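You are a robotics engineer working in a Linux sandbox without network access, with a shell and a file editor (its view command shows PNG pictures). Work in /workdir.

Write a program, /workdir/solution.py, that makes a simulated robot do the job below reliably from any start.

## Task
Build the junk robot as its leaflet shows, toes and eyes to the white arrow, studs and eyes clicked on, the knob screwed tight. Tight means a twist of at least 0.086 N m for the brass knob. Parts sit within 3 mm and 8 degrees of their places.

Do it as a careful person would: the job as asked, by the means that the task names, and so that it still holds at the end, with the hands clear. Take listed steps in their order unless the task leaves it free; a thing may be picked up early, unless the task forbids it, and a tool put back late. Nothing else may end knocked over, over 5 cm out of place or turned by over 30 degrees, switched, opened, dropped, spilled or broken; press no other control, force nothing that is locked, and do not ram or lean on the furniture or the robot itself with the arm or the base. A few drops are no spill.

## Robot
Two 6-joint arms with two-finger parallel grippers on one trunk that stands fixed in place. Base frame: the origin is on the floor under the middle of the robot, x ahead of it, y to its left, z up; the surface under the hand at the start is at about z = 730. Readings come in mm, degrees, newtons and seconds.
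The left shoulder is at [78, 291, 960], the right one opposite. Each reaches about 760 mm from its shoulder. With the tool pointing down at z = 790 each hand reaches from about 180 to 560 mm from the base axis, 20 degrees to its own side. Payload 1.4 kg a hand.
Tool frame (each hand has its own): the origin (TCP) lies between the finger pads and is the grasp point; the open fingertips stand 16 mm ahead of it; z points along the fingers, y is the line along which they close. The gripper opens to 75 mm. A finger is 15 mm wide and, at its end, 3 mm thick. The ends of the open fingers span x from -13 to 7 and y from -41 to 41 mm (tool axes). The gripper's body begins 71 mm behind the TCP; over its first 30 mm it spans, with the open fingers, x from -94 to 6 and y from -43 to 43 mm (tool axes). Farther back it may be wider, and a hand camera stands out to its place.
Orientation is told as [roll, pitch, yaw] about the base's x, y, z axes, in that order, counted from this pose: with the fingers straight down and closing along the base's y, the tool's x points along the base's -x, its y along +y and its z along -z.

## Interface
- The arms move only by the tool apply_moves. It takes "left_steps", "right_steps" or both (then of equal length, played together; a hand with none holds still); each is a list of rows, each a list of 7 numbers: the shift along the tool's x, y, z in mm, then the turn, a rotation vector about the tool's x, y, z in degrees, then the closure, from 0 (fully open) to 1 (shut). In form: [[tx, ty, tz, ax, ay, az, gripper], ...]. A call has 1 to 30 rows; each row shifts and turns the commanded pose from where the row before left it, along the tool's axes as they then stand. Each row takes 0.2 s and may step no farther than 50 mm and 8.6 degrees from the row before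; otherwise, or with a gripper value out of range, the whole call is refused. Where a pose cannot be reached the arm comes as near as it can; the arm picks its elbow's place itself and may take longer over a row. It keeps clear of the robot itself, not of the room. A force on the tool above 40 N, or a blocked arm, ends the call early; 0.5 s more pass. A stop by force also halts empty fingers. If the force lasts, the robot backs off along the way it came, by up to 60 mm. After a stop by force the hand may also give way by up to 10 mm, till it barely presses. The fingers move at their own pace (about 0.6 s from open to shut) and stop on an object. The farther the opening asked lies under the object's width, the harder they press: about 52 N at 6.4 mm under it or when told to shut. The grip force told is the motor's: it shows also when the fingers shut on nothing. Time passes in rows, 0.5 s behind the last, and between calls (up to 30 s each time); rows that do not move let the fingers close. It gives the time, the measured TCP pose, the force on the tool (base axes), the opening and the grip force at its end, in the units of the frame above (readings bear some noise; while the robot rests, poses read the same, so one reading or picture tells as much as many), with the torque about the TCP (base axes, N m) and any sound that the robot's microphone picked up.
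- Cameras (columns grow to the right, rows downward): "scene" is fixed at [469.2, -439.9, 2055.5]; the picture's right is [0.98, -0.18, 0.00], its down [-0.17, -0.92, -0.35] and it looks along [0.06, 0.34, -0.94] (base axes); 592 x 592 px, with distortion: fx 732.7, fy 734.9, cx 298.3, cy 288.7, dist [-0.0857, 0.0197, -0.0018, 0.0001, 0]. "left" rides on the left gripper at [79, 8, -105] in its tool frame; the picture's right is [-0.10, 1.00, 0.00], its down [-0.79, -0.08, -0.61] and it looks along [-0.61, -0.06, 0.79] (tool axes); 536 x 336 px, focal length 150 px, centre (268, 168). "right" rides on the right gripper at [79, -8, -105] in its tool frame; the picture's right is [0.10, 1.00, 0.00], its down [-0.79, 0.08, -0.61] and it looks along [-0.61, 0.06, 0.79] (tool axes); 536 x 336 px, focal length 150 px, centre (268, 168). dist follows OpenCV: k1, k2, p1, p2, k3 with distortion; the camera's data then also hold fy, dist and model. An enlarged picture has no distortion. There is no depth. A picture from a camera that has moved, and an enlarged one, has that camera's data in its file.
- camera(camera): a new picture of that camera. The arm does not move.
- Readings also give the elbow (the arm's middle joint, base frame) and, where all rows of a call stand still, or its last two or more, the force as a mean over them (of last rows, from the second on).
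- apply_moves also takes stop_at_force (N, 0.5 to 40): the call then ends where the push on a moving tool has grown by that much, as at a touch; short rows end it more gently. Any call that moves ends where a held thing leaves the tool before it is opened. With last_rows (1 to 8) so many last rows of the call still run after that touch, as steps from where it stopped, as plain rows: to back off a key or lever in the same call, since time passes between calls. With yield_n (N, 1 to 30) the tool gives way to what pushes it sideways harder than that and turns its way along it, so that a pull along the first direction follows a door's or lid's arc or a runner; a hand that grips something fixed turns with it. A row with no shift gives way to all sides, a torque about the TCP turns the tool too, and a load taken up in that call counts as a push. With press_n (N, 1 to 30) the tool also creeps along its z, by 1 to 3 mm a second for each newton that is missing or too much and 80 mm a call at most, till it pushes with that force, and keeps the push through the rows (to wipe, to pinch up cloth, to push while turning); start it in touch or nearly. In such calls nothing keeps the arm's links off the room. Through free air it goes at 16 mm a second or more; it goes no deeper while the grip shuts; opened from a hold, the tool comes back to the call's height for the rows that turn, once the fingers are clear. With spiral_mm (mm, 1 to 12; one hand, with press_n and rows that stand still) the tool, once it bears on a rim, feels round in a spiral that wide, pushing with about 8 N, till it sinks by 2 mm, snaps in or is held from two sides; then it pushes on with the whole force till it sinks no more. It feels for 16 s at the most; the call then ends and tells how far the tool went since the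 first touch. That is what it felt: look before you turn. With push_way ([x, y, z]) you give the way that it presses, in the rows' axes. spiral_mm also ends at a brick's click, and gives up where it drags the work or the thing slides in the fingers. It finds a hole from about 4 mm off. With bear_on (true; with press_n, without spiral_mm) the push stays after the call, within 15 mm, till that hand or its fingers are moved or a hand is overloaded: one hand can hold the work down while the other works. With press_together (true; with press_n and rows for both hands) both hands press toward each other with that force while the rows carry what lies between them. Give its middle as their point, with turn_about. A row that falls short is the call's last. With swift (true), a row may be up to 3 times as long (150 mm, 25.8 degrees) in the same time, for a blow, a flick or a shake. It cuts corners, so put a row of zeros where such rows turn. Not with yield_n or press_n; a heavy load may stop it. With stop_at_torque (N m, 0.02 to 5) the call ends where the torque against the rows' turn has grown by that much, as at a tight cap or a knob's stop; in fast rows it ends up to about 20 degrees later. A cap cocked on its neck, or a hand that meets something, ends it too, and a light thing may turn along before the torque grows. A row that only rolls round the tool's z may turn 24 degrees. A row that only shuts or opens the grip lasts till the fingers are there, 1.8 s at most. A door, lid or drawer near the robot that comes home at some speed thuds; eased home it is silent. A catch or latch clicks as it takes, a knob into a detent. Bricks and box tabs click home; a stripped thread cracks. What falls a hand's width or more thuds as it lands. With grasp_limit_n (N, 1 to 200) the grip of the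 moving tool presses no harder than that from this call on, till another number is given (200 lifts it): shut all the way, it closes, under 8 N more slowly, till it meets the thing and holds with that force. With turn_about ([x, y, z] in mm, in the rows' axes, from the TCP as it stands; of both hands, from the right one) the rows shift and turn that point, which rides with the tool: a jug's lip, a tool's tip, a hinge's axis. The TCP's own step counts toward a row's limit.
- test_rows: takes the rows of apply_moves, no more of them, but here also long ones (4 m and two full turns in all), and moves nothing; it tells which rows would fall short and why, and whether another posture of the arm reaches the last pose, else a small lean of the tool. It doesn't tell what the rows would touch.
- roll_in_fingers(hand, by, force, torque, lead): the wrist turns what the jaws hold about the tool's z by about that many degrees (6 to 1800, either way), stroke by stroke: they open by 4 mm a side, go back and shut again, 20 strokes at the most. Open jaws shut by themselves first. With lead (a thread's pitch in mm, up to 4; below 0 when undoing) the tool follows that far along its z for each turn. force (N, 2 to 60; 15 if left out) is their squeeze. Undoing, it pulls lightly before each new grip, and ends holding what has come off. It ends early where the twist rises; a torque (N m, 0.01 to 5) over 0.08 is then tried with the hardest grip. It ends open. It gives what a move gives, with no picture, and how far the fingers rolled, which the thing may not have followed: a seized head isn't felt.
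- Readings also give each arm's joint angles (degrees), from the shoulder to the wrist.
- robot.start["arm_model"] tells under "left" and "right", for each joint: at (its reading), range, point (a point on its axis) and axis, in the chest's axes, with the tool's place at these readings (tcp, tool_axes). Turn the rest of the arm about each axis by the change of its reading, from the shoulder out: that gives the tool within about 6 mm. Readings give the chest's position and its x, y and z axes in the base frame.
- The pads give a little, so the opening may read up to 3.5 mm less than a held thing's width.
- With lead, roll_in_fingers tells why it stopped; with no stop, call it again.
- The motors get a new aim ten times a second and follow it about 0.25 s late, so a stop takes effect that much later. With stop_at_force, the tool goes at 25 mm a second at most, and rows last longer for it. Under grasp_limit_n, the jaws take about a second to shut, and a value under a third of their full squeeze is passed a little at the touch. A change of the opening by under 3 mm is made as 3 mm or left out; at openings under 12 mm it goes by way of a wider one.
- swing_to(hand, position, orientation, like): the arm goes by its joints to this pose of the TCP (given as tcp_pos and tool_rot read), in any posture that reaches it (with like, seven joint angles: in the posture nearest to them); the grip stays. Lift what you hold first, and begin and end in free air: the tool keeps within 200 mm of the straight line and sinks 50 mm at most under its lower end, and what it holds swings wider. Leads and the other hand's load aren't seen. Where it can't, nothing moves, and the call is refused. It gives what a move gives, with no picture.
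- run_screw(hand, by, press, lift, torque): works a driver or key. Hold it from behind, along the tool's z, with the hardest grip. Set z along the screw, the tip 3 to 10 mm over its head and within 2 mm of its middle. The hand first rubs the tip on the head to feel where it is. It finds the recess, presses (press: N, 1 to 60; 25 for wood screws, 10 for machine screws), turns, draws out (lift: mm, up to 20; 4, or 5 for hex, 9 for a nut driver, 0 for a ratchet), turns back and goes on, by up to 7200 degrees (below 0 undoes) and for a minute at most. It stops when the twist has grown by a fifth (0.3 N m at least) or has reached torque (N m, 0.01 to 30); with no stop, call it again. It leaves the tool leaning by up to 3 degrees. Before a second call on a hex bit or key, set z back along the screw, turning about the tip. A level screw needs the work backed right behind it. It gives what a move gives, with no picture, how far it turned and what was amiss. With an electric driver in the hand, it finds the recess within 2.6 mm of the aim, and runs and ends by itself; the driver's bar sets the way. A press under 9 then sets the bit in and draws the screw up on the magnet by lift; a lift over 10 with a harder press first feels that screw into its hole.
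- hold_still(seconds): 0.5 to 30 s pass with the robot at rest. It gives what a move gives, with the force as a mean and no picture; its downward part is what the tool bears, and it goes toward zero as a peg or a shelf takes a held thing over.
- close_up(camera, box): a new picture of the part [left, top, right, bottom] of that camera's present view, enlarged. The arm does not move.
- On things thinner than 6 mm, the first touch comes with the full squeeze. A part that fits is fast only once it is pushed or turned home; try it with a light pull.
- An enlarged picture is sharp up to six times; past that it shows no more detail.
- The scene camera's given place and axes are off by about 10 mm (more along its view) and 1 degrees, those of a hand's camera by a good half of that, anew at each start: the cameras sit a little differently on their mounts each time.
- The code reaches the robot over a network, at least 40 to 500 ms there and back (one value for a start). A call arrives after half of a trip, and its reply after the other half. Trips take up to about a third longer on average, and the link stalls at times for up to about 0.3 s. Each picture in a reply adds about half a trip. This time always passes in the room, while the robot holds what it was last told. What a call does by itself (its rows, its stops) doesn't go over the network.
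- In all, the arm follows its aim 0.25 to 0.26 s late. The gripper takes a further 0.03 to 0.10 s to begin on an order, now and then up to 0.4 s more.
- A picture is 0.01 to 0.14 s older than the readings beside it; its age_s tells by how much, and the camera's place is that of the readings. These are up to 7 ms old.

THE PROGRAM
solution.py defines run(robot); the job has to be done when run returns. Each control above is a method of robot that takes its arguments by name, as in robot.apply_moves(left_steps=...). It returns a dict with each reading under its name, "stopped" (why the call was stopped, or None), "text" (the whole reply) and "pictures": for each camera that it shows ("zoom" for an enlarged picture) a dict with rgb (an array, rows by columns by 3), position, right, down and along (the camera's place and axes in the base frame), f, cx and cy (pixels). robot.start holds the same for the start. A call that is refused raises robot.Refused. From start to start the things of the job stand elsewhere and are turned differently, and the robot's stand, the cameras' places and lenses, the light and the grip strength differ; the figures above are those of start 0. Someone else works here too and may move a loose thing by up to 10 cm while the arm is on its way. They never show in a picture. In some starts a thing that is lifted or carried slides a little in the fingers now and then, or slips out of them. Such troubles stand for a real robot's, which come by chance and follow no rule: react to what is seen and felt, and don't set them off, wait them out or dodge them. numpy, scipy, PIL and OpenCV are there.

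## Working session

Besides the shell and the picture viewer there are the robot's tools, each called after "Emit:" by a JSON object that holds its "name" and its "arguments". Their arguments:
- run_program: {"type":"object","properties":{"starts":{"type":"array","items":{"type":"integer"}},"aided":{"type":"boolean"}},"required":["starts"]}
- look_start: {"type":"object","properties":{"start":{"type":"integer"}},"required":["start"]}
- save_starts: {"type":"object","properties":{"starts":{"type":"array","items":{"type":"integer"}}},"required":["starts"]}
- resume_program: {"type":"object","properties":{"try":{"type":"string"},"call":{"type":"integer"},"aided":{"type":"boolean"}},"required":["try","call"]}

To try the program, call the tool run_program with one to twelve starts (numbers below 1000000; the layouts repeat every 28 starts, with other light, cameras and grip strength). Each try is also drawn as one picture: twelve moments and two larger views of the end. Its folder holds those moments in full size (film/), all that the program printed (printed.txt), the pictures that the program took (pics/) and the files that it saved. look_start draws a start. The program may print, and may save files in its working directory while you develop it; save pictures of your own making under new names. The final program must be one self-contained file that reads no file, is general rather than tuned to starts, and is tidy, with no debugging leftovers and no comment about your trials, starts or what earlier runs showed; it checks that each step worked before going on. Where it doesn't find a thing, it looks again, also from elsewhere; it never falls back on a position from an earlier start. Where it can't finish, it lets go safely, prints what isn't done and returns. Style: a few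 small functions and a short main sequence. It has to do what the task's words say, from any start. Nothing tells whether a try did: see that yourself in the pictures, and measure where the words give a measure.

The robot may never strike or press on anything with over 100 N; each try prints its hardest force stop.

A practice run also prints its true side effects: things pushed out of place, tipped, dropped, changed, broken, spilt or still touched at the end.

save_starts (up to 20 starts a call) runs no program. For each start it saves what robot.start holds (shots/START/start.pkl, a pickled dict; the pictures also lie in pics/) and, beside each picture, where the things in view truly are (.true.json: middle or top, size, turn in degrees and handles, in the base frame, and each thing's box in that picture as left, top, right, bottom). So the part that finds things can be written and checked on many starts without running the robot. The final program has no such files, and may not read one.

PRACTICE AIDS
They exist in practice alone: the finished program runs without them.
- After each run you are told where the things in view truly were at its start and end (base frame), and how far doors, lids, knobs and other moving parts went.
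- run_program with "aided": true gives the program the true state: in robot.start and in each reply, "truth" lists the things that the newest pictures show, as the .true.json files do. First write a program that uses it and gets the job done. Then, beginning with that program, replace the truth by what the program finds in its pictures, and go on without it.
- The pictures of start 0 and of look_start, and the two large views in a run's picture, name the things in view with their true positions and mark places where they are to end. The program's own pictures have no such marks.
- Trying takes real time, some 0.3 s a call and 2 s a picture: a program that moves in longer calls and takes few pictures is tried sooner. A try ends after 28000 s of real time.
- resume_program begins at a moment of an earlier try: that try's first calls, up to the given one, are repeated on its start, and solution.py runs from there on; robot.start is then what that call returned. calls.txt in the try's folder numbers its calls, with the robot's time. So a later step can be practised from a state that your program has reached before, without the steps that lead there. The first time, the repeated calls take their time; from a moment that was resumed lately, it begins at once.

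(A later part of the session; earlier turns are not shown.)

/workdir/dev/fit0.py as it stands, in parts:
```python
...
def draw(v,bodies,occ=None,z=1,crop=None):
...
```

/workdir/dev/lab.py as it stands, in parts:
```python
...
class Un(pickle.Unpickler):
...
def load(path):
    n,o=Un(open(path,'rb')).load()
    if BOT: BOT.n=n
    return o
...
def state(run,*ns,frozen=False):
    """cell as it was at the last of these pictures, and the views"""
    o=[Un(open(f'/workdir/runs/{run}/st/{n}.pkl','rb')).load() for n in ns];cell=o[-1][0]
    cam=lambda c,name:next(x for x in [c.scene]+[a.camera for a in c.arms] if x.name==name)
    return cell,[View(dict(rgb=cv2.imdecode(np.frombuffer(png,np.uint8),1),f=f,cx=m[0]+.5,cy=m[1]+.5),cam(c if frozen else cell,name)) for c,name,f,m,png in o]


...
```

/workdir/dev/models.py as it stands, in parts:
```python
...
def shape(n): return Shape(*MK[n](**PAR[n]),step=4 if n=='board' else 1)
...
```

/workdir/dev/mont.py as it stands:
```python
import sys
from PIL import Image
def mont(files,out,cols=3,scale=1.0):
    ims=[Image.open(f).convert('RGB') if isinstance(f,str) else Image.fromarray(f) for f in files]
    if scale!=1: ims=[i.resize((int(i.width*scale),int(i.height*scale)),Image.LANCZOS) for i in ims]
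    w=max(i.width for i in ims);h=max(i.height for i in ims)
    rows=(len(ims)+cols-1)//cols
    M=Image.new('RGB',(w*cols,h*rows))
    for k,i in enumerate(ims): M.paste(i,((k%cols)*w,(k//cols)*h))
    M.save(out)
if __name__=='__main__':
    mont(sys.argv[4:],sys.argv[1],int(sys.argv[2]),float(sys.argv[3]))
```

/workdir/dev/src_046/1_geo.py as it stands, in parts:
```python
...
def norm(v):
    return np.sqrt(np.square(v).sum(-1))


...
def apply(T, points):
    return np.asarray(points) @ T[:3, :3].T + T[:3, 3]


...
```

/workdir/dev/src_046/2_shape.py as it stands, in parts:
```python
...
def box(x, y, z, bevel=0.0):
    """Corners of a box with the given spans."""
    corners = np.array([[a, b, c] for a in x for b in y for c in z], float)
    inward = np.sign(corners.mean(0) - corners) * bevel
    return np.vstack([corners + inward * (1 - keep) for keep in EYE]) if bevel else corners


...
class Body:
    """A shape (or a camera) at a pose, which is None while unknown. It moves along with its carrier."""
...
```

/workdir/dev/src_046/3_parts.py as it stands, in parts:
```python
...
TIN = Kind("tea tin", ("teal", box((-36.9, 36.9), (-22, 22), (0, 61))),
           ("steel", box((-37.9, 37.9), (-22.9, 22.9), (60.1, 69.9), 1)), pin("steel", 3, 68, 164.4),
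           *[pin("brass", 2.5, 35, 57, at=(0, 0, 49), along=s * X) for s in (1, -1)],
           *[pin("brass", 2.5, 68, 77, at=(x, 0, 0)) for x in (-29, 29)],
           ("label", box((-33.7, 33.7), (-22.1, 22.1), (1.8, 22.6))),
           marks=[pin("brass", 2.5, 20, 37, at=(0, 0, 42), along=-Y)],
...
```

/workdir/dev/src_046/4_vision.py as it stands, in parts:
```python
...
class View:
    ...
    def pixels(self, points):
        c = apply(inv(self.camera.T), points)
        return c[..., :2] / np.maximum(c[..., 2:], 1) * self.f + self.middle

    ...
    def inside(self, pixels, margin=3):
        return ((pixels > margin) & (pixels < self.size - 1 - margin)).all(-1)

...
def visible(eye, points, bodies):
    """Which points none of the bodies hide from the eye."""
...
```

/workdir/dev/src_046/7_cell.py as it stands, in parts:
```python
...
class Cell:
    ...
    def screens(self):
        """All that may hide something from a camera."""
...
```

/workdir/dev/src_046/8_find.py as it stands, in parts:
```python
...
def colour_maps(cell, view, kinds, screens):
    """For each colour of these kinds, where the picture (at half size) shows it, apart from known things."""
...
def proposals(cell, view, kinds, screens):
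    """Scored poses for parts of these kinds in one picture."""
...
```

View /workdir/tmp/e2.png

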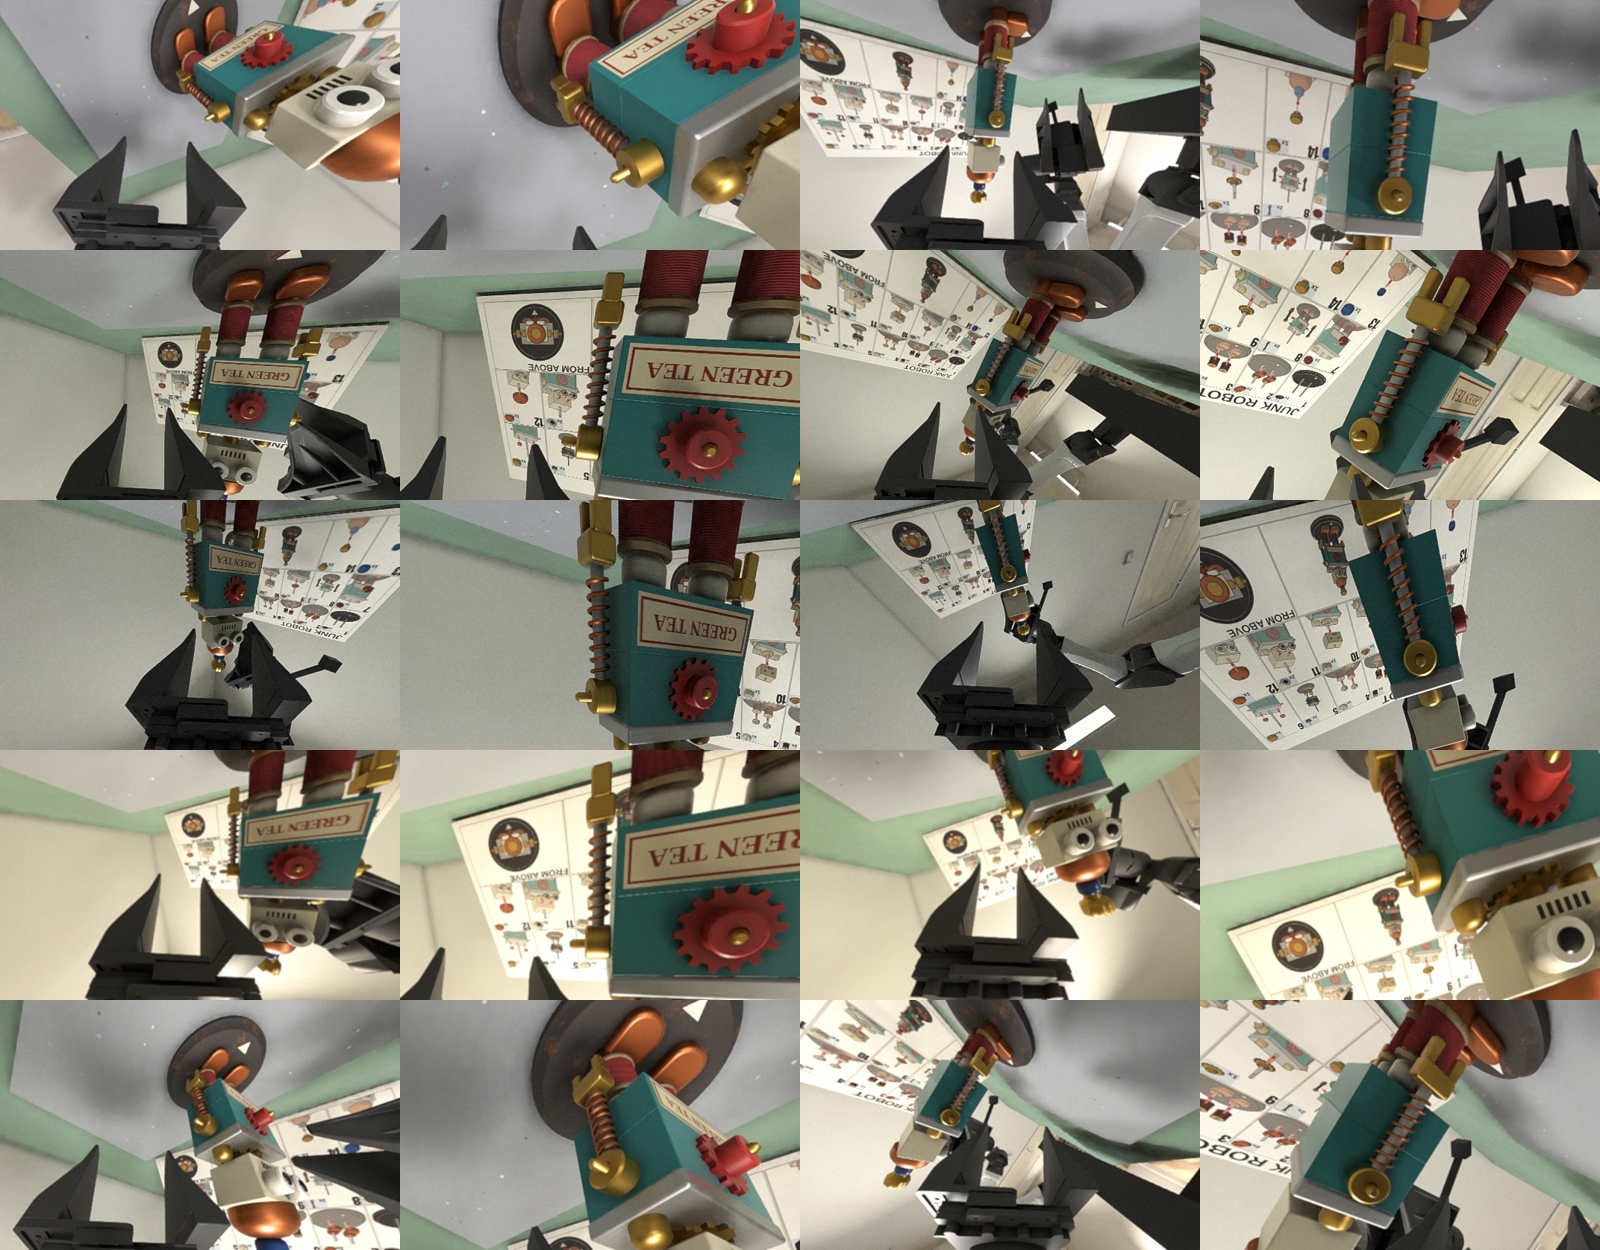

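View /workdir/tmp/e3.png

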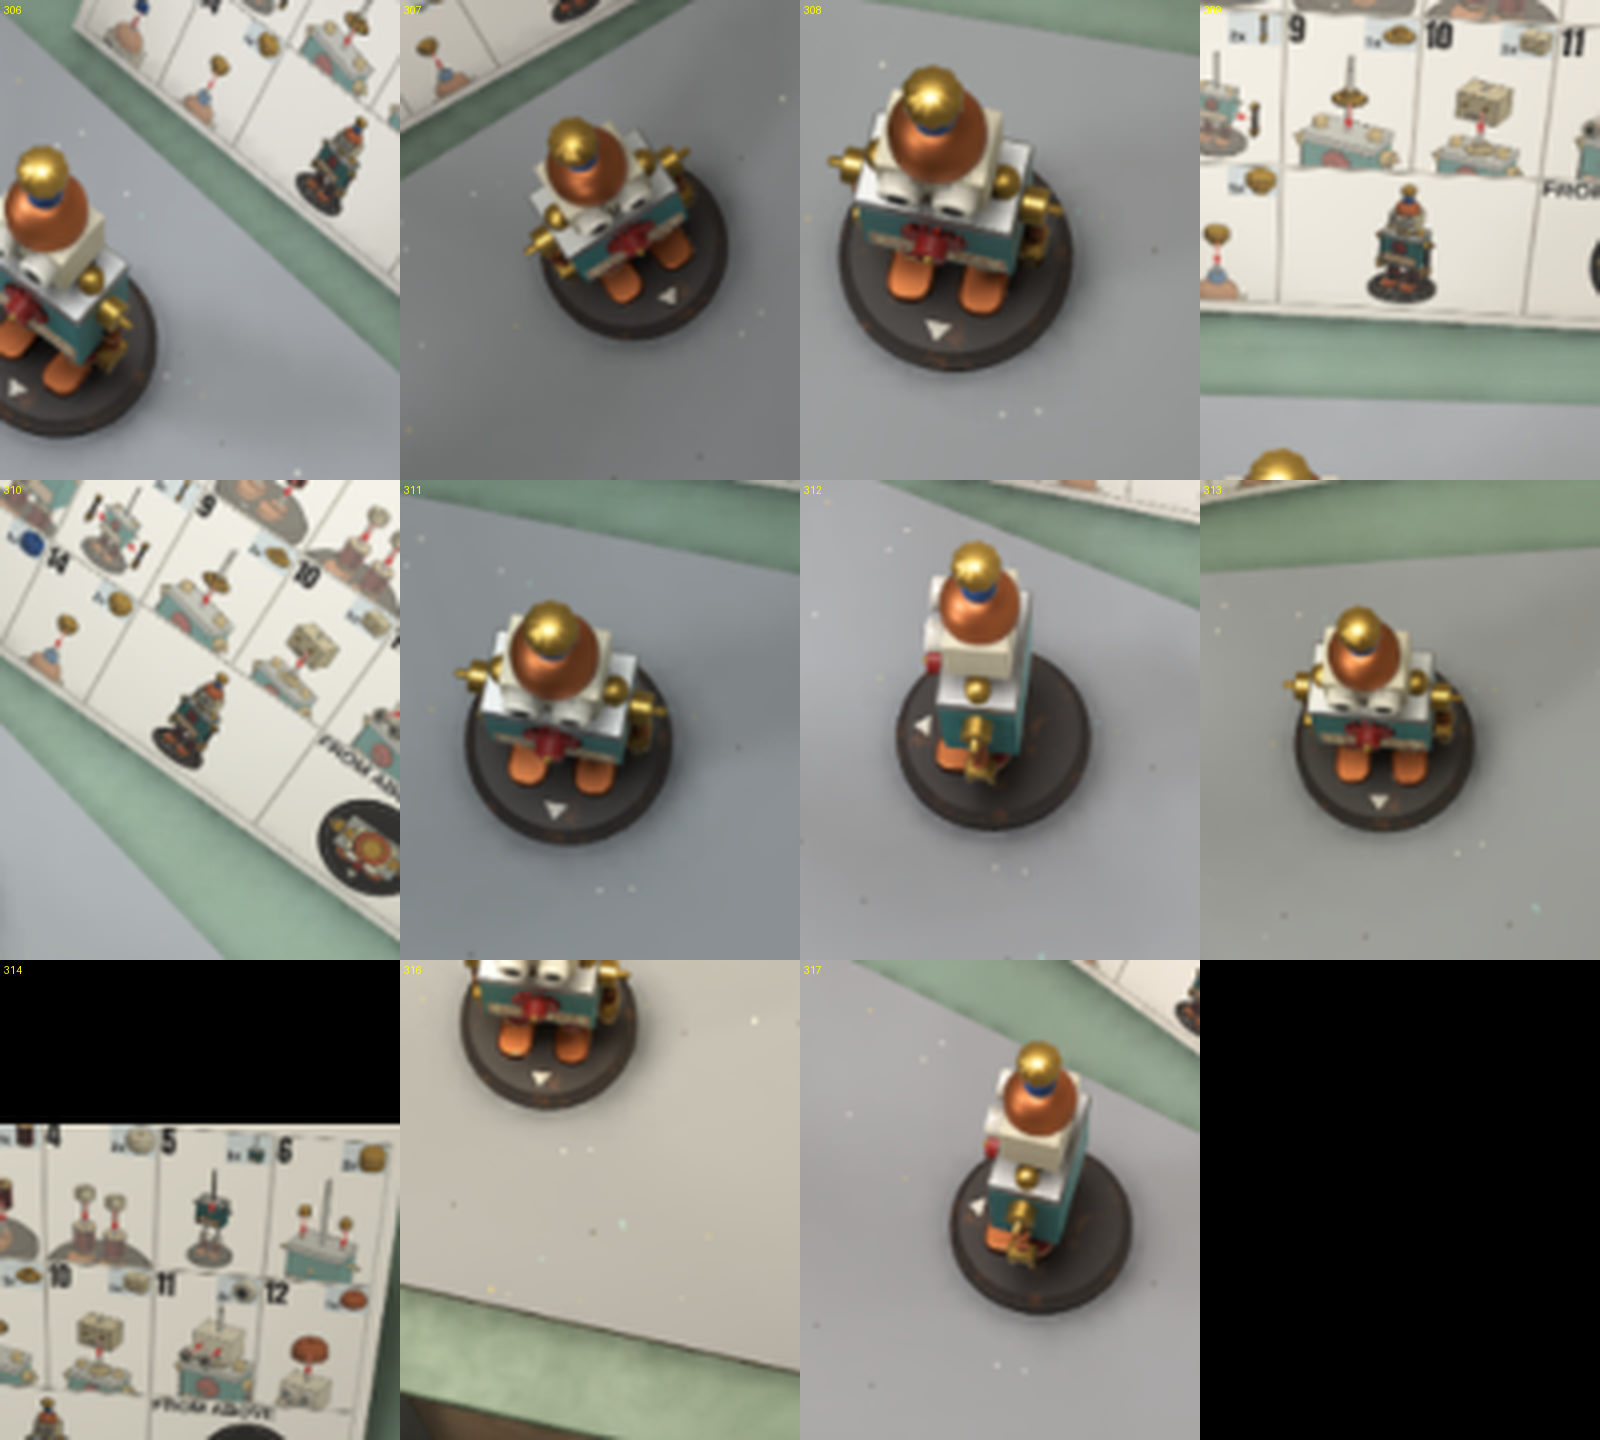

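```bash
cd /workdir/dev; grep -h "examined tea" ../runs/0[34]*/log.txt | awk '{print $5}' | sort -n | head -5 | tr '\n' ' '; echo; sed -n 1,200p lab.py | grep -n -A22 "^def state"; cat > t_tin.py <<'E'
"""recognise the tin in stored calibration pictures"""
from lab import *
import time
main.log=lambda *a:0
for run in sys.argv[1:]:
    rows=[]
    for n in range(27,85):
        p=f'../runs/{run}/st/{n}.pkl'
        if not os.path.exists(p): continue
        name=Un(open(p,'rb')).load()[1]
        if name=='scene': continue
        cell,(v,)=state(run,n)
        if cell.tin.T is None: continue
        T=cell.tin.T;c=apply(T,[0,0,35]);px=v.pixels(c);d=norm(c-v.camera.T[:3,3])
        if not v.inside(px,20): continue
        vis=visible(v.camera.T[:3,3],c+box((-30,30),(-20,20),(0,30)),[b for b in cell.screens() if b is not cell.tin]).mean()
        cell.tin.T=None;t=time.time()
        f=sorted(proposals(cell,v,[TIN],cell.screens()),key=lambda f:-f[0])
        rows.append(f"{n}:{name[0]} d{d:.0f} z{v.camera.T[2,3]:.0f} px{v.f/d:.1f} v{vis:.1f} "+(f"s{f[0][0]:.2f} e{norm(f[0][1].T[:3,3]-T[:3,3]):.0f} up{f[0][1].T[2,2]:.1f}" if f else "NONE"))
    print(run,*rows,sep='\n   ')
E
nproc; time (for s in 294 295 296 297 298 299 301 302; do python3 t_tin.py 045_start$s > ../tmp/tin$s.txt 2>&1 & done; wait); cat ../tmp/tin29*.txt ../tmp/tin30*.txt
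```

```text
0.43 0.47 0.48 0.49 0.51 
69:def state(run,*ns,frozen=False):
70-    """cell as it was at the last of these pictures, and the views"""
71-    o=[Un(open(f'/workdir/runs/{run}/st/{n}.pkl','rb')).load() for n in ns];cell=o[-1][0]
72-    cam=lambda c,name:next(x for x in [c.scene]+[a.camera for a in c.arms] if x.name==name)
73-    return cell,[View(dict(rgb=cv2.imdecode(np.frombuffer(png,np.uint8),1),f=f,cx=m[0]+.5,cy=m[1]+.5),cam(c if frozen else cell,name)) for c,name,f,m,png in o]
74-
75-
76-class Stop(BaseException): pass
77-def whole(robot,path=None,which=None,cap=115):
78-    """the whole job with checkpoints; the long log goes to log.txt"""
79-    global OUT;import resource
80-    OUT=open('log.txt','w');notes=[];Bot.cap=cap*60
81-    def say(*a):
82-        if sys.exc_info()[1] is not None and not isinstance(sys.exc_info()[1],(Trouble,Stop)): traceback.print_exc(file=OUT);notes.append('BUG')
83-        _log('!!',*a);notes.append(f'#{BOT.n} '+' '.join(map(str,a)).replace('Trying again: ','').replace('the ','')[:48])
84-    main.print=say;done=0
85-    try:
86-        if path: cell,seats=resume(robot,path)
87-        else: cell=Cell(begin(robot));seats=cell.seats;get_ready(cell);ckpt(cell,seats)
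88-        for s in agenda(seats) if which is None else [seats[i] for i in which]:
89-            _log('==== seat',seats.index(s),s.kind.name);Bot.limit=BOT.n+800
90-            try: persist(cell,mount,s);done+=1
91-            except (Trouble,Stop):
2
045_start294
   34:l d364 z1028 px0.9 v1.0 s0.60 e4 up1.0
   42:l d385 z1002 px0.6 v1.0 s0.37 e9 up1.0
   46:l d365 z973 px0.8 v1.0 s0.25 e6 up1.0
   58:r d409 z1013 px0.8 v1.0 s0.29 e36 up1.0
   60:r d410 z971 px0.7 v1.0 s0.53 e5 up1.0
   62:r d504 z951 px0.5 v1.0 s0.26 e22 up1.0
   66:r d381 z1024 px0.7 v1.0 s0.31 e10 up1.0
   68:r d494 z1050 px0.7 v1.0 s0.61 e5 up1.0
   70:r d516 z1034 px0.6 v0.5 s0.54 e4 up1.0
   72:r d507 z963 px0.6 v0.6 NONE
   74:r d494 z815 px0.5 v1.0 s-0.00 e326 up0.3
   76:r d477 z1038 px0.7 v0.5 s0.21 e29 up1.0
045_start295
   31:l d330 z1052 px0.9 v1.0 s0.54 e3 up1.0
   41:l d279 z990 px0.9 v0.5 s0.03 e141 up1.0
   45:l d347 z860 px0.7 v1.0 s0.01 e129 up-0.0
   61:r d482 z971 px0.6 v0.5 s-0.00 e132 up0.4
   63:r d517 z1024 px0.7 v0.5 s0.00 e64 up0.2
   69:r d333 z928 px0.6 v1.0 s0.02 e61 up0.4
   71:r d482 z867 px0.6 v0.5 s-0.01 e261 up0.4
   73:r d534 z888 px0.6 v1.0 s0.01 e210 up0.1
   75:r d470 z946 px0.5 v1.0 s0.46 e4 up1.0
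   77:r d481 z1059 px0.7 v1.0 s0.51 e5 up1.0
   79:r d578 z1001 px0.7 v1.0 s0.47 e18 up1.0
   81:r d404 z977 px0.7 v0.5 s0.03 e214 up1.0
045_start296
   31:l d343 z1079 px1.0 v1.0 s0.55 e4 up1.0
   33:l d360 z1090 px0.9 v0.9 NONE
   37:l d299 z1038 px1.1 v1.0 s0.14 e21 up1.0
   41:l d410 z1114 px0.9 v1.0 s0.61 e2 up1.0
   43:l d400 z924 px0.5 v1.0 s0.04 e135 up0.4
   45:l d320 z1009 px1.0 v1.0 s0.63 e1 up1.0
   57:r d424 z977 px0.5 v0.8 s0.18 e5 up1.0
   61:r d501 z992 px0.6 v1.0 s0.19 e30 up1.0
   67:r d498 z1011 px0.7 v0.8 s-0.02 e131 up0.4
   69:r d520 z933 px0.7 v1.0 s0.01 e136 up0.2
   71:r d422 z931 px0.5 v0.2 NONE
   73:r d498 z967 px0.5 v1.0 s-0.01 e147 up0.3
045_start297
   31:l d238 z964 px1.0 v1.0 s0.22 e10 up1.0
   35:l d411 z973 px0.7 v0.5 s-0.03 e140 up0.4
   38:l d193 z868 px1.5 v1.0 s0.00 e125 up0.3
   40:l d263 z984 px1.1 v1.0 s0.58 e3 up1.0
   42:l d343 z1041 px1.1 v1.0 s0.55 e2 up1.0
   44:l d475 z1017 px0.8 v1.0 s0.59 e6 up1.0
   46:l d463 z998 px0.8 v1.0 s-0.04 e144 up0.4
   50:l d246 z1013 px1.3 v1.0 NONE
   54:l d217 z955 px1.1 v1.0 s0.21 e11 up1.0
   60:r d526 z1036 px0.6 v1.0 s0.47 e17 up1.0
   62:r d507 z1066 px0.8 v0.9 s0.14 e24 up1.0
   64:r d438 z981 px0.7 v0.6 s0.03 e89 up0.3
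   66:r d381 z952 px0.7 v1.0 s-0.03 e141 up0.5
   70:r d423 z974 px0.6 v1.0 s0.36 e11 up1.0
   72:r d583 z901 px0.6 v1.0 s0.02 e192 up-0.0
   74:r d503 z918 px0.5 v1.0 s0.00 e179 up0.2
   76:r d583 z927 px0.5 v1.0 s0.01 e216 up0.4
   78:r d374 z861 px0.7 v1.0 s0.04 e144 up0.1
   80:r d338 z956 px0.8 v1.0 s0.13 e14 up1.0
   82:r d407 z960 px0.7 v1.0 s-0.04 e144 up0.4
045_start298
   30:l d308 z1037 px0.9 v1.0 s0.05 e38 up0.0
   38:l d294 z1038 px0.9 v1.0 s0.25 e7 up1.0
   40:l d226 z970 px1.1 v1.0 s0.21 e8 up1.0
   42:l d460 z1034 px0.7 v1.0 s0.58 e0 up1.0
   44:l d451 z935 px0.6 v1.0 s0.01 e128 up0.2
   58:r d430 z964 px0.6 v0.5 s-0.01 e97 up0.4
   60:r d448 z998 px0.6 v0.0 NONE
   62:r d390 z1021 px0.7 v1.0 s0.54 e7 up1.0
   66:r d446 z941 px0.7 v1.0 s-0.02 e110 up0.2
   68:r d372 z1013 px0.7 v0.6 s0.03 e31 up1.0
   70:r d678 z925 px0.5 v1.0 s0.04 e203 up0.1
   72:r d489 z908 px0.5 v1.0 s0.00 e167 up0.1
   74:r d573 z1061 px0.7 v0.5 s0.45 e1 up1.0
   80:r d419 z1015 px0.7 v1.0 s0.59 e2 up1.0
045_start299
   42:l d395 z1040 px0.8 v1.0 s0.13 e15 up1.0
   46:l d337 z1030 px0.8 v1.0 s0.11 e11 up1.0
   58:r d440 z960 px0.6 v1.0 s0.06 e73 up0.3
   62:r d492 z958 px0.6 v1.0 s0.02 e130 up0.3
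   70:r d541 z928 px0.4 v1.0 s0.01 e201 up0.4
   72:r d474 z852 px0.6 v1.0 s-0.00 e253 up0.3
   74:r d508 z933 px0.5 v1.0 s0.09 e78 up0.0
   76:r d390 z995 px0.7 v1.0 s0.16 e8 up1.0
045_start301
   31:l d350 z1091 px1.0 v1.0 s0.43 e10 up1.0
   35:l d329 z1023 px1.0 v1.0 s0.25 e7 up1.0
   45:l d351 z972 px0.7 v1.0 s0.37 e2 up1.0
   51:l d353 z1016 px1.0 v1.0 s0.13 e34 up1.0
   62:r d490 z1040 px0.6 v1.0 s0.16 e10 up1.0
   66:r d303 z897 px0.6 v1.0 s-0.03 e106 up0.2
   68:r d336 z976 px0.7 v1.0 s0.51 e4 up1.0
   72:r d446 z1031 px0.7 v0.6 s0.52 e6 up1.0
   74:r d581 z998 px0.6 v1.0 s-0.01 e127 up0.2
   76:r d371 z960 px0.6 v0.4 s0.03 e229 up1.0
   80:r d457 z1050 px0.7 v1.0 s0.20 e7 up1.0
045_start302
   34:l d318 z1025 px0.8 v1.0 s0.21 e4 up1.0
   36:l d263 z1028 px1.2 v1.0 NONE
   38:l d310 z1041 px1.0 v1.0 s0.26 e5 up1.0
   42:l d231 z921 px0.9 v1.0 s0.60 e2 up1.0
   46:l d450 z836 px0.8 v1.0 s-0.00 e166 up-0.0
   49:l d268 z972 px1.3 v1.0 s0.08 e25 up1.0
   59:r d568 z1023 px0.6 v1.0 s0.12 e12 up1.0
   61:r d443 z984 px0.6 v0.5 s0.01 e91 up0.4
   63:r d501 z951 px0.5 v0.5 s-0.01 e173 up0.5
   67:r d448 z869 px0.5 v1.0 s0.04 e146 up0.2
   69:r d316 z859 px0.7 v1.0 s0.06 e104 up0.2
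   71:r d614 z944 px0.6 v1.0 s-0.00 e200 up0.1
   73:r d550 z1050 px0.7 v0.6 s0.48 e1 up1.0
   75:r d482 z913 px0.6 v1.0 s-0.02 e169 up0.1
real	2m2.260s
user	3m49.103s
sys	0m0.483s
```

```bash
cd /workdir/dev; ls ../runs/034_start164/pics | head -12 | tr '\n' ' '; ls ../runs/045_start300/pics | head -30 | tr '\n' ' '; for r in 034_start164 045_start300 046_start315; do cat ../runs/$r/pics/000_scene.json | cut -c1-200; echo; done; python3 mont.py ../tmp/g.png 3 0.9 ../runs/034_start164/pics/000_scene.png ../runs/045_start300/pics/000_scene.png ../runs/046_start315/pics/000_scene.png $(ls ../runs/034_start164/pics/*_zoom.png | sed -n 5p) $(ls ../runs/045_start300/pics/*_scene.png | sed -n 2p) ../runs/046_start315/pics/018_scene.png; grep -n "tea tin" ../runs/045_start300/log.txt | head; grep -n "tea tin" ../runs/034_start164/log.txt | head -5
```

```text
000_left.json 000_left.png 000_right.json 000_right.png 000_scene.json 000_scene.png 003_zoom.json 003_zoom.png 005_zoom.json 005_zoom.png 009_zoom.json 009_zoom.png 000_left.json 000_left.png 000_right.json 000_right.png 000_scene.json 000_scene.png 003_zoom.json 003_zoom.png 005_zoom.json 005_zoom.png 009_zoom.json 009_zoom.png 011_zoom.json 011_zoom.png 019_scene.json 019_scene.png 020_zoom.json 020_zoom.png 021_zoom.json 021_zoom.png 022_zoom.json 022_zoom.png 023_zoom.json 023_zoom.png 024_zoom.json 024_zoom.png 025_zoom.json 025_zoom.png 026_zoom.json 026_zoom.png {"position": [-265.9, 144.5, 1372.9], "right": [-0.0666, -0.9978, 0.0], "down": [-0.5862, 0.0391, -0.8092], "along": [0.8074, -0.0539, -0.5875], "f": 663.2, "cx": 298.3, "cy": 288.7, "fy": 665.3, "dis

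{"position": [256.7, -4.0, 1732.1], "right": [0.2573, -0.9663, 0.0], "down": [-0.9588, -0.2553, -0.1249], "along": [0.1207, 0.0321, -0.9922], "f": 533.3, "cx": 298.3, "cy": 288.7, "fy": 534.9, "dist":

{"position": [-206.8, 140.8, 1376.0], "right": [-0.0845, -0.9964, 0.0], "down": [-0.6205, 0.0526, -0.7825], "along": [0.7797, -0.0661, -0.6227], "f": 687.5, "cx": 298.3, "cy": 288.7, "fy": 689.6, "dis

51:#189 found tea tin 0.56 [397.7  202.12 824.2 ] 0.0 False
54:#196 examined tea tin 0.51 [406.71 191.24 823.64] [  9.01 -10.88  -0.56]
202:#580 ==== seat 6 tea tin
241:#712 take tea tin left lean 22.5 [397.85 202.21 824.2 ]
192:#513 ==== seat 6 tea tin
202:#543 !! Trying again: no tea tin is in sight
203:#590 !! Trying again: no tea tin is in sight
205:#618 found tea tin 0.44 [343.34 492.46 812.2 ] 0.0 False
207:#624 examined tea tin 0.47 [343.47 492.42 811.78] [ 0.13 -0.03 -0.42]
```

View /workdir/tmp/g.png

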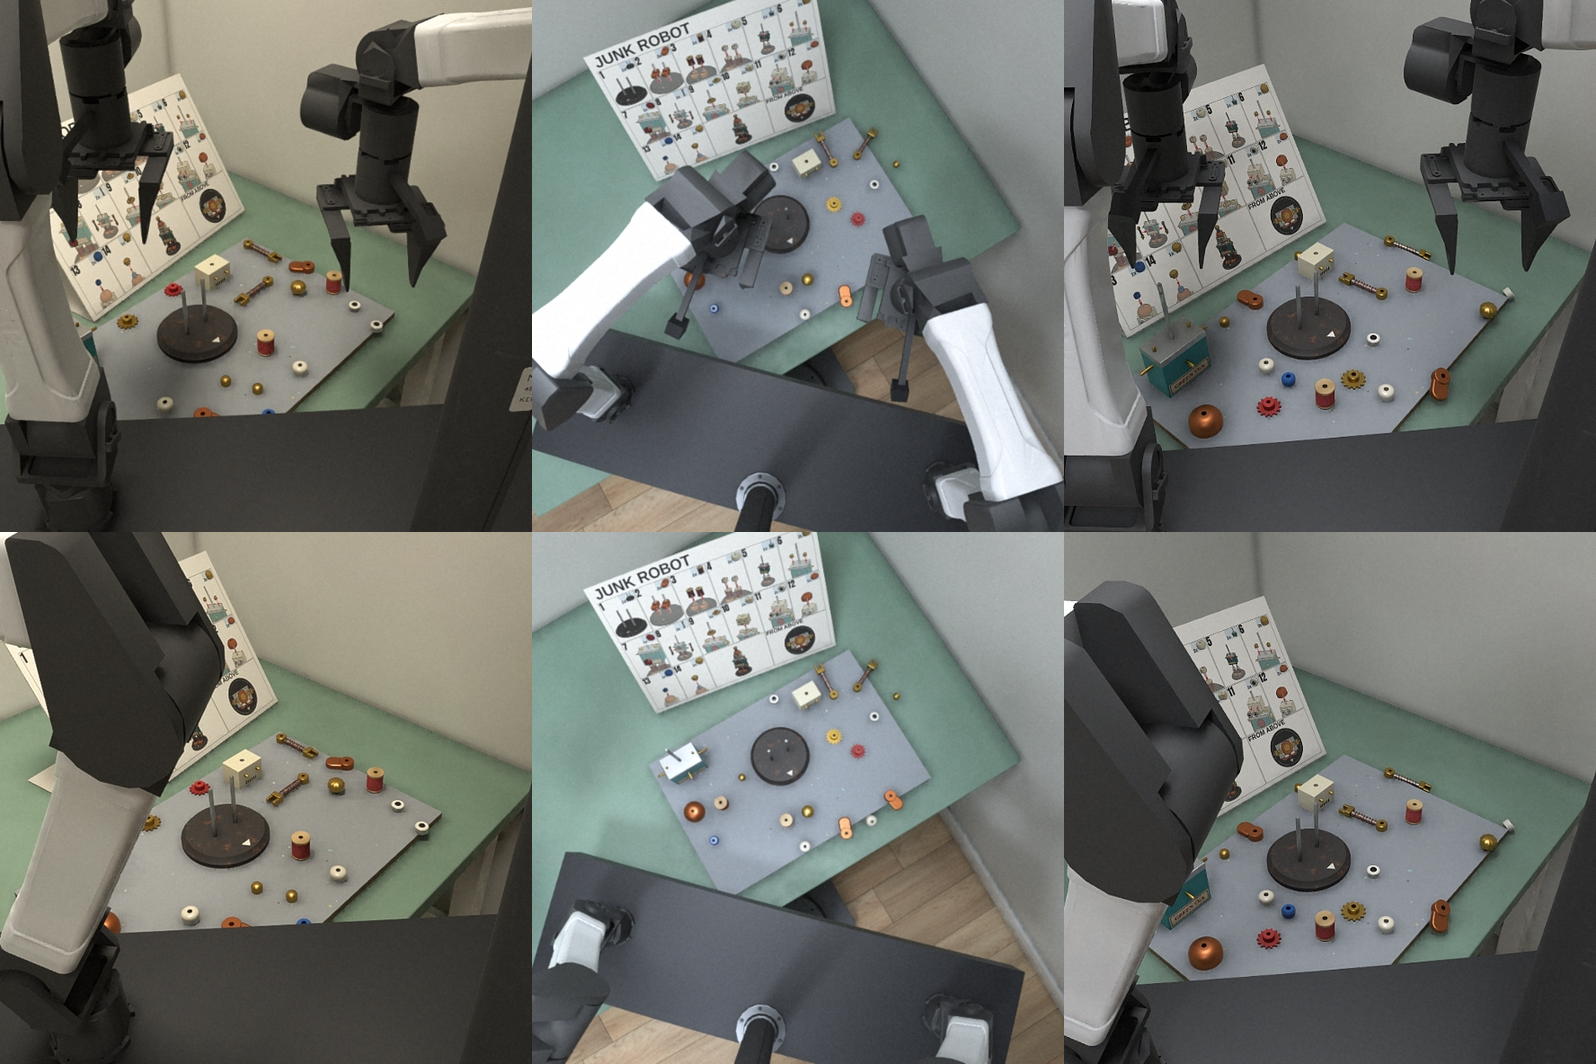

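```bash
cd /workdir/dev; cat > ../tmp/v.py <<'E'
import sys;sys.path.insert(0,'/workdir/dev')
from lab import *
from mont import mont
ims=[]
for s,n in ((297,46),(297,66),(296,43),(295,45),(297,38),(296,33),(297,50),(302,36),(298,30),(299,42),(296,37),(302,49)):
    cell,(v,)=state(f'045_start{s}',n);T=cell.tin.T;cell.tin.T=None
    m=colour_maps(cell,v,[TIN],cell.screens())
    im=draw(v,[Body(TIN,T)],cell.screens()).copy()
    t=cv2.resize(m['teal'],im.shape[1::-1]);im[t>.5]=(im[t>.5]*.4+[150,0,150]).astype(np.uint8)
    ims.append(im)
mont(ims,'/workdir/tmp/g.png',3,1.0)
E
python3 ../tmp/v.py; sed -n 1,175p src/4_vision.py; sed -n 1,45p src/3_parts.py
```

```text
# ---------------------------------------------------------------- fitting shapes to pictures

def spread(shift_mm, turn_deg):
    return np.r_[np.broadcast_to(shift_mm, 3), np.broadcast_to(turn_deg, 3) * DEG]


def spread_in(T, shift_mm, turn_deg):
    """The covariance of a spread that is given along the axes of T."""
    axes = block_diag(T[:3, :3], T[:3, :3]) * spread(shift_mm, turn_deg)
    return axes @ axes.T


def flat(shift_mm, turn_deg):
    return spread([shift_mm, shift_mm, 0.001], [0.001, 0.001, turn_deg])


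class View:
    """An enlarged picture and the camera that took it."""

    def __init__(self, picture, camera):
        self.rgb, self.f, self.camera = picture["rgb"], picture["f"], camera
        self.middle = np.array([picture["cx"], picture["cy"]]) - 0.5
        self.size = np.array(self.rgb.shape[1::-1])
        self.smooth = cv2.GaussianBlur(self.rgb.astype(np.float32), (0, 0), 0.7)

    def pixels(self, points):
        c = apply(inv(self.camera.T), points)
        return c[..., :2] / np.maximum(c[..., 2:], 1) * self.f + self.middle

    def colours(self, pixels):
        return cv2.remap(self.smooth, pixels.astype(np.float32), None, cv2.INTER_LINEAR,
                         borderMode=cv2.BORDER_REPLICATE) * self.camera.gain

    def inside(self, pixels, margin=3):
        return ((pixels > margin) & (pixels < self.size - 1 - margin)).all(-1)

    def covers(self, body):
        depth = apply(inv(self.camera.T), body.centre)[2] - body.shape.radius
        return depth < 10 or self.inside(self.pixels(body.centre), -1.5 * self.f * body.shape.radius / depth)


def tints(rgb):
    red, green, blue = np.moveaxis(np.log(rgb + 12), -1, 0)
    return red - green, blue - green, (red + green + blue) / 3 - np.float32(np.log(140))


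def likeness(tint, colour):
    """From 0 to 1, how well tints go with an entry of COLOURS; glare may have paled them."""
    (a, b, light), (red, blue, slack, least, most) = tint, colour
    depth = np.clip((a * red + b * blue) / (red ** 2 + blue ** 2 + 1e-9), 0.9 - 6 * np.minimum(slack, 0.06), 1.3)
    off = ((a - depth * red) ** 2 + (b - depth * blue) ** 2) / slack ** 2
    return np.exp(-0.5 * (off + ((light - np.clip(light, least, most)) / 0.15) ** 2))


def visible(eye, points, bodies):
    """Which points none of the bodies hide from the eye."""
    rays, lengths, seen = unit(points - eye), norm(points - eye), np.ones(len(points), bool)
    for body in bodies:
        i = np.flatnonzero(passes(eye, rays, lengths, body.centre, body.shape.radius) & seen)
        if len(i):
            seen[i] = ~body.shape.hides(apply(inv(body.T), eye), rays[i] @ body.T[:3, :3], lengths[i])
    return seen


def outline(view, body, others, most=250):
    """Points on a body's visible outline and creases: place, pixel, outward direction, piece."""
    eye, rows, R = view.camera.T[:3, 3], body.shape.edges, body.T[:3, :3]
    back = unit(apply(inv(body.T), eye) - rows[:, :3])
    f, g = (back * rows[:, 6:9]).sum(1), (back * rows[:, 9:12]).sum(1)
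    sharp = (rows[:, 6:9] * rows[:, 9:12]).sum(1) < body.shape.crease
    rows = rows[(f * g < 0) | ((f > 0.15) & (g > 0.15) & sharp)]
    points = apply(body.T, rows[:, :3])
    pixels = view.pixels(points)
    i = np.flatnonzero(view.inside(pixels))
    i = i[np.sort(np.unique(pixels[i] // 2 @ [1, 4096], return_index=True)[1])[:2 * most]]
    i = i[visible(eye, points[i], {body, *others})][:most]
    rows, points, pixels = rows[i], points[i], pixels[i]
    across = unit(view.pixels(points + 0.01 * rows[:, 3:6] @ R.T) - pixels)[:, ::-1] * [1, -1]
    out = view.pixels(points + 0.01 * (rows[:, 6:9] + rows[:, 9:12]) @ R.T) - pixels
    return points, pixels, across * np.sign((out * across).sum(1))[:, None], rows[:, -1].astype(int)


def contrast(a, b):
    """How much two colours differ; shading counts little."""
    d = a - b
    grey = d.mean(-1, keepdims=True)
    return norm(2 * (d - grey) + 0.6 * grey)


def edges_near(view, pixels, across, expected, reach):
    """Edges of the picture across each outline point: which point, offset in pixels, strength."""
    line = pixels[:, None] + across[:, None] * np.arange(-reach - 2, reach + 3)[:, None]
    side = across[:, None, ::-1] * [1, -1]
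    left, right = view.colours(line - side), view.colours(line + side)
    colour = (left + right) / 2
    slope = np.maximum(contrast(colour[:, 2:], colour[:, :-2]) - contrast(left, right)[:, 1:-1], 0)
    a, b, c = slope[:, :-2], slope[:, 1:-1], slope[:, 2:]
    level = b / (colour[:, 2:-2].mean(2) + 25)
    i, k = np.nonzero((b >= a) & (b > c) & (level > 0.02))
    offset = k - reach + (a - c)[i, k] / (2 * (a - 2 * b + c)[i, k])
    inner, outer = (likeness(tints(colour[i, k + n]), expected[i].T) if len(i) else 0 for n in (0, 4))
    vivid = norm(expected[i, :2]) > 0.25
    level = level[i, k] * (0.25 + 0.75 * inner) * (1 - 0.5 * outer * vivid)
    return i, offset, level / (level + 0.06) * (0.7 + 0.3 * inner)


def search(J, i, offset, strength, reach, covariance):
    """The change of poses, drawn from their spread, that lays most outline points on edges."""
    table = np.zeros((len(J), 2 * reach + 3), np.float32)
    table[i, np.rint(offset).astype(int) + reach + 1] = strength ** 2
    some = RANDOM.permutation(len(J))[:200]
    tries = RANDOM.standard_normal((1000, J.shape[1])) @ np.linalg.cholesky(covariance).T
    for blur in np.maximum(reach / np.array([4, 6, 9, 13, 20]), 0.8):
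        wide = cv2.GaussianBlur(cv2.dilate(table[some], np.ones((1, 2 * int(blur) + 1))), (0, 1), blur)
        wide[:, [0, -1]] = 0
        column = np.clip(np.rint(tries @ J[some].T).astype(int) + reach + 1, 0, 2 * reach + 2)
        best = tries[np.argsort(-wide[np.arange(len(some)), column].sum(1))[:50]]
        a, b, c = best[RANDOM.integers(0, 50, (3, 950))]
        tries = np.vstack([best, a + 0.4 * (b - c)])
    return best[0]


def fit(views, bodies, free, others=(), reaches=(12, 5, 3)):
    """Move the free bodies and cameras until the outlines of the bodies lie on the pictures' edges.

    free gives for each the spread of its shift and turn. Returns each body's share of matched outline.
    """
    covariance = block_diag(*[np.diag(np.square(s)) if np.ndim(s) == 1 else s for s in free.values()])
    prior, x = np.linalg.inv(covariance), np.zeros(len(covariance))
    before = [(b.local @ inv(b.T), b.T) for b in free]
    for reach in reaches:
        found, total = [], 0
        for view in views:
            for n, body in enumerate(bodies):
                points, pixels, across, piece = outline(view, body, [*bodies, *others]) if view.covers(body) else [[]] * 4
                if len(points) < 4:
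                    continue
                c = apply(inv(view.camera.T), points)
                g = np.c_[across, -(across * c[:, :2]).sum(1) / c[:, 2]] * view.f / c[:, 2:] @ view.camera.T[:3, :3].T
                J = np.hstack([np.c_[g, np.cross(points - b.T[:3, 3], g)] * (body.rides(b) - (b is view.camera))
                               for b in free])
                i, offset, strength = edges_near(view, pixels, across, body.shape.colours[piece], reach)
                found.append((J, np.full(len(J), n), i + total, offset, strength))
                total += len(J)
        if not found:
            return np.zeros(len(bodies))
        J, owner, i, offset, strength = map(np.concatenate, zip(*found))
        step = search(J, i, offset, strength, reach, covariance) if reach == reaches[0] > 6 else 0 * x
        for blur in np.geomspace(max(reach / 5, 1), max(reach / 12, 0.7), 6):
            pull = strength ** 2 * np.exp(-0.5 * ((offset - (J @ step)[i]) / blur) ** 2)
            weight = np.bincount(i, pull, total)
            aim = np.bincount(i, pull * offset, total) / (weight + 1e-12)
            weight = weight / (weight + 0.15)
            A = J.T * weight / (2 * blur) ** 2
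            step = np.linalg.solve(A @ J + prior, A @ aim - prior @ x)
        x += step
        for b, (to_carrier, T), change in zip(free, before, x.reshape(-1, 6)):
            b.local = rigid(to_carrier @ twisted(T, change))
    return np.bincount(owner, weight, len(bodies)) / (np.bincount(owner, minlength=len(bodies)) + 5)


def agreement(view, body, others):
    """The share of a body's outline that lies on a picture's edges; a half where too little of it shows."""
    count = len(outline(view, body, others)[0])
    return (fit([view], [body], {view.camera: spread(0.01, 0.001)}, others, (3,))[0] * (count + 5) + 10) / (count + 20)


def keep_best(bodies, attempt, variants, enough=np.inf):
    """Try variants of a fit, each from the bodies' present poses, until one scores enough. Returns the best score."""
    def put(poses):
        for body, local in zip(bodies, poses):
            body.local = local

    start, results = [body.local for body in bodies], []
    for variant in variants:
# Red over green and blue over green (as logarithms, the board being neutral), their slack, least and most brightness.
COLOURS = {"teal": (-0.45, -0.03, 0.07, -1.4, -0.1), "steel": (0.02, -0.04, 0.06, -1.2, 0.8),
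           "brass": (0.2, -0.62, 0.06, -1.3, 0.7), "copper": (0.5, -0.45, 0.06, -1.3, 0.6),
           "blue": (-0.36, 0.38, 0.1, -1.4, 0.3), "iron": (0.08, -0.055, 0.035, -1.4, -0.4),
           "white": (0.035, -0.065, 0.025, -0.6, 0.8), "cream": (0.05, -0.13, 0.025, -0.9, 0.7),
           "wood": (0.18, -0.27, 0.04, -1.0, 0.5), "red": (0.82, -0.04, 0.08, -1.5, 0.2),
           "dark": (0, 0, 9, -9, -0.6), "finger": (0.02, -0.04, 0.1, -9, -0.3), "any": (0, 0, 9, -9, 9),
           "label": (0.09, -0.19, 0.07, -1.2, 0.7), "coil": (0, 0, 9, -9, 9)}
VAGUE = ["any", "coil"]


class Kind(Shape):
    """A sort of part. Its origin is the mouth of its hole, its z runs up the hole, its front is -y.

    rests: the ways in which it can lie; grips: where the fingers can take it, as (point, width, bearings, tilt);
    plain: it has no front; marks: the small pieces that alone tell its front from its back;
    swing: by how many degrees it may be turned on its peg when it is let go.
    """

    def __init__(self, name, *pieces, marks=(), rests=(0, 90, 180), grips=(), plain=True, ends_alike=False, swing=0):
        super().__init__(*pieces, *marks)
        self.name, self.grips, self.plain, self.ends_alike = name, grips, plain, ends_alike
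        self.marks, self.swing = marks and Shape(*marks), 180 if plain else swing
        self.rests = [rot(np.multiply(r if np.ndim(r) else r * Y, DEG)) for r in rests]

    def tilt(self, T):
        """How far from upright a part of this kind is at a pose."""
        return arccos(abs(T[2, 2]) if self.ends_alike else T[2, 2])

    def flipped(self, T, axis):
        return T @ about(self.pieces[0].centre, axis * np.pi)


def bore(radius, height):
    return "dark", lathe((radius, -0.1), (radius, height + 0.1), sides=16)


def pin(colour, radius, start, end, **where):
    return colour, lathe((radius, start), (radius, end - 1.5), (radius - 1, end), sides=12, **where)


def cog(colour, radius, hole):
    tooth = np.array([[x, s * w, z] for x, w in ((radius - 3.3, 1.9), (radius, 1.05)) for s in (1, -1) for z in (0, 2.95)])
    return [(colour, lathe((8, 1), (8, 11.2), (7.2, 12))), (colour, lathe((radius - 2.8, 0), (radius - 2.8, 3))),
            bore(hole, 12), *[(colour, tooth @ rot(Z * k * np.pi / 7)) for k in range(14)]]
```

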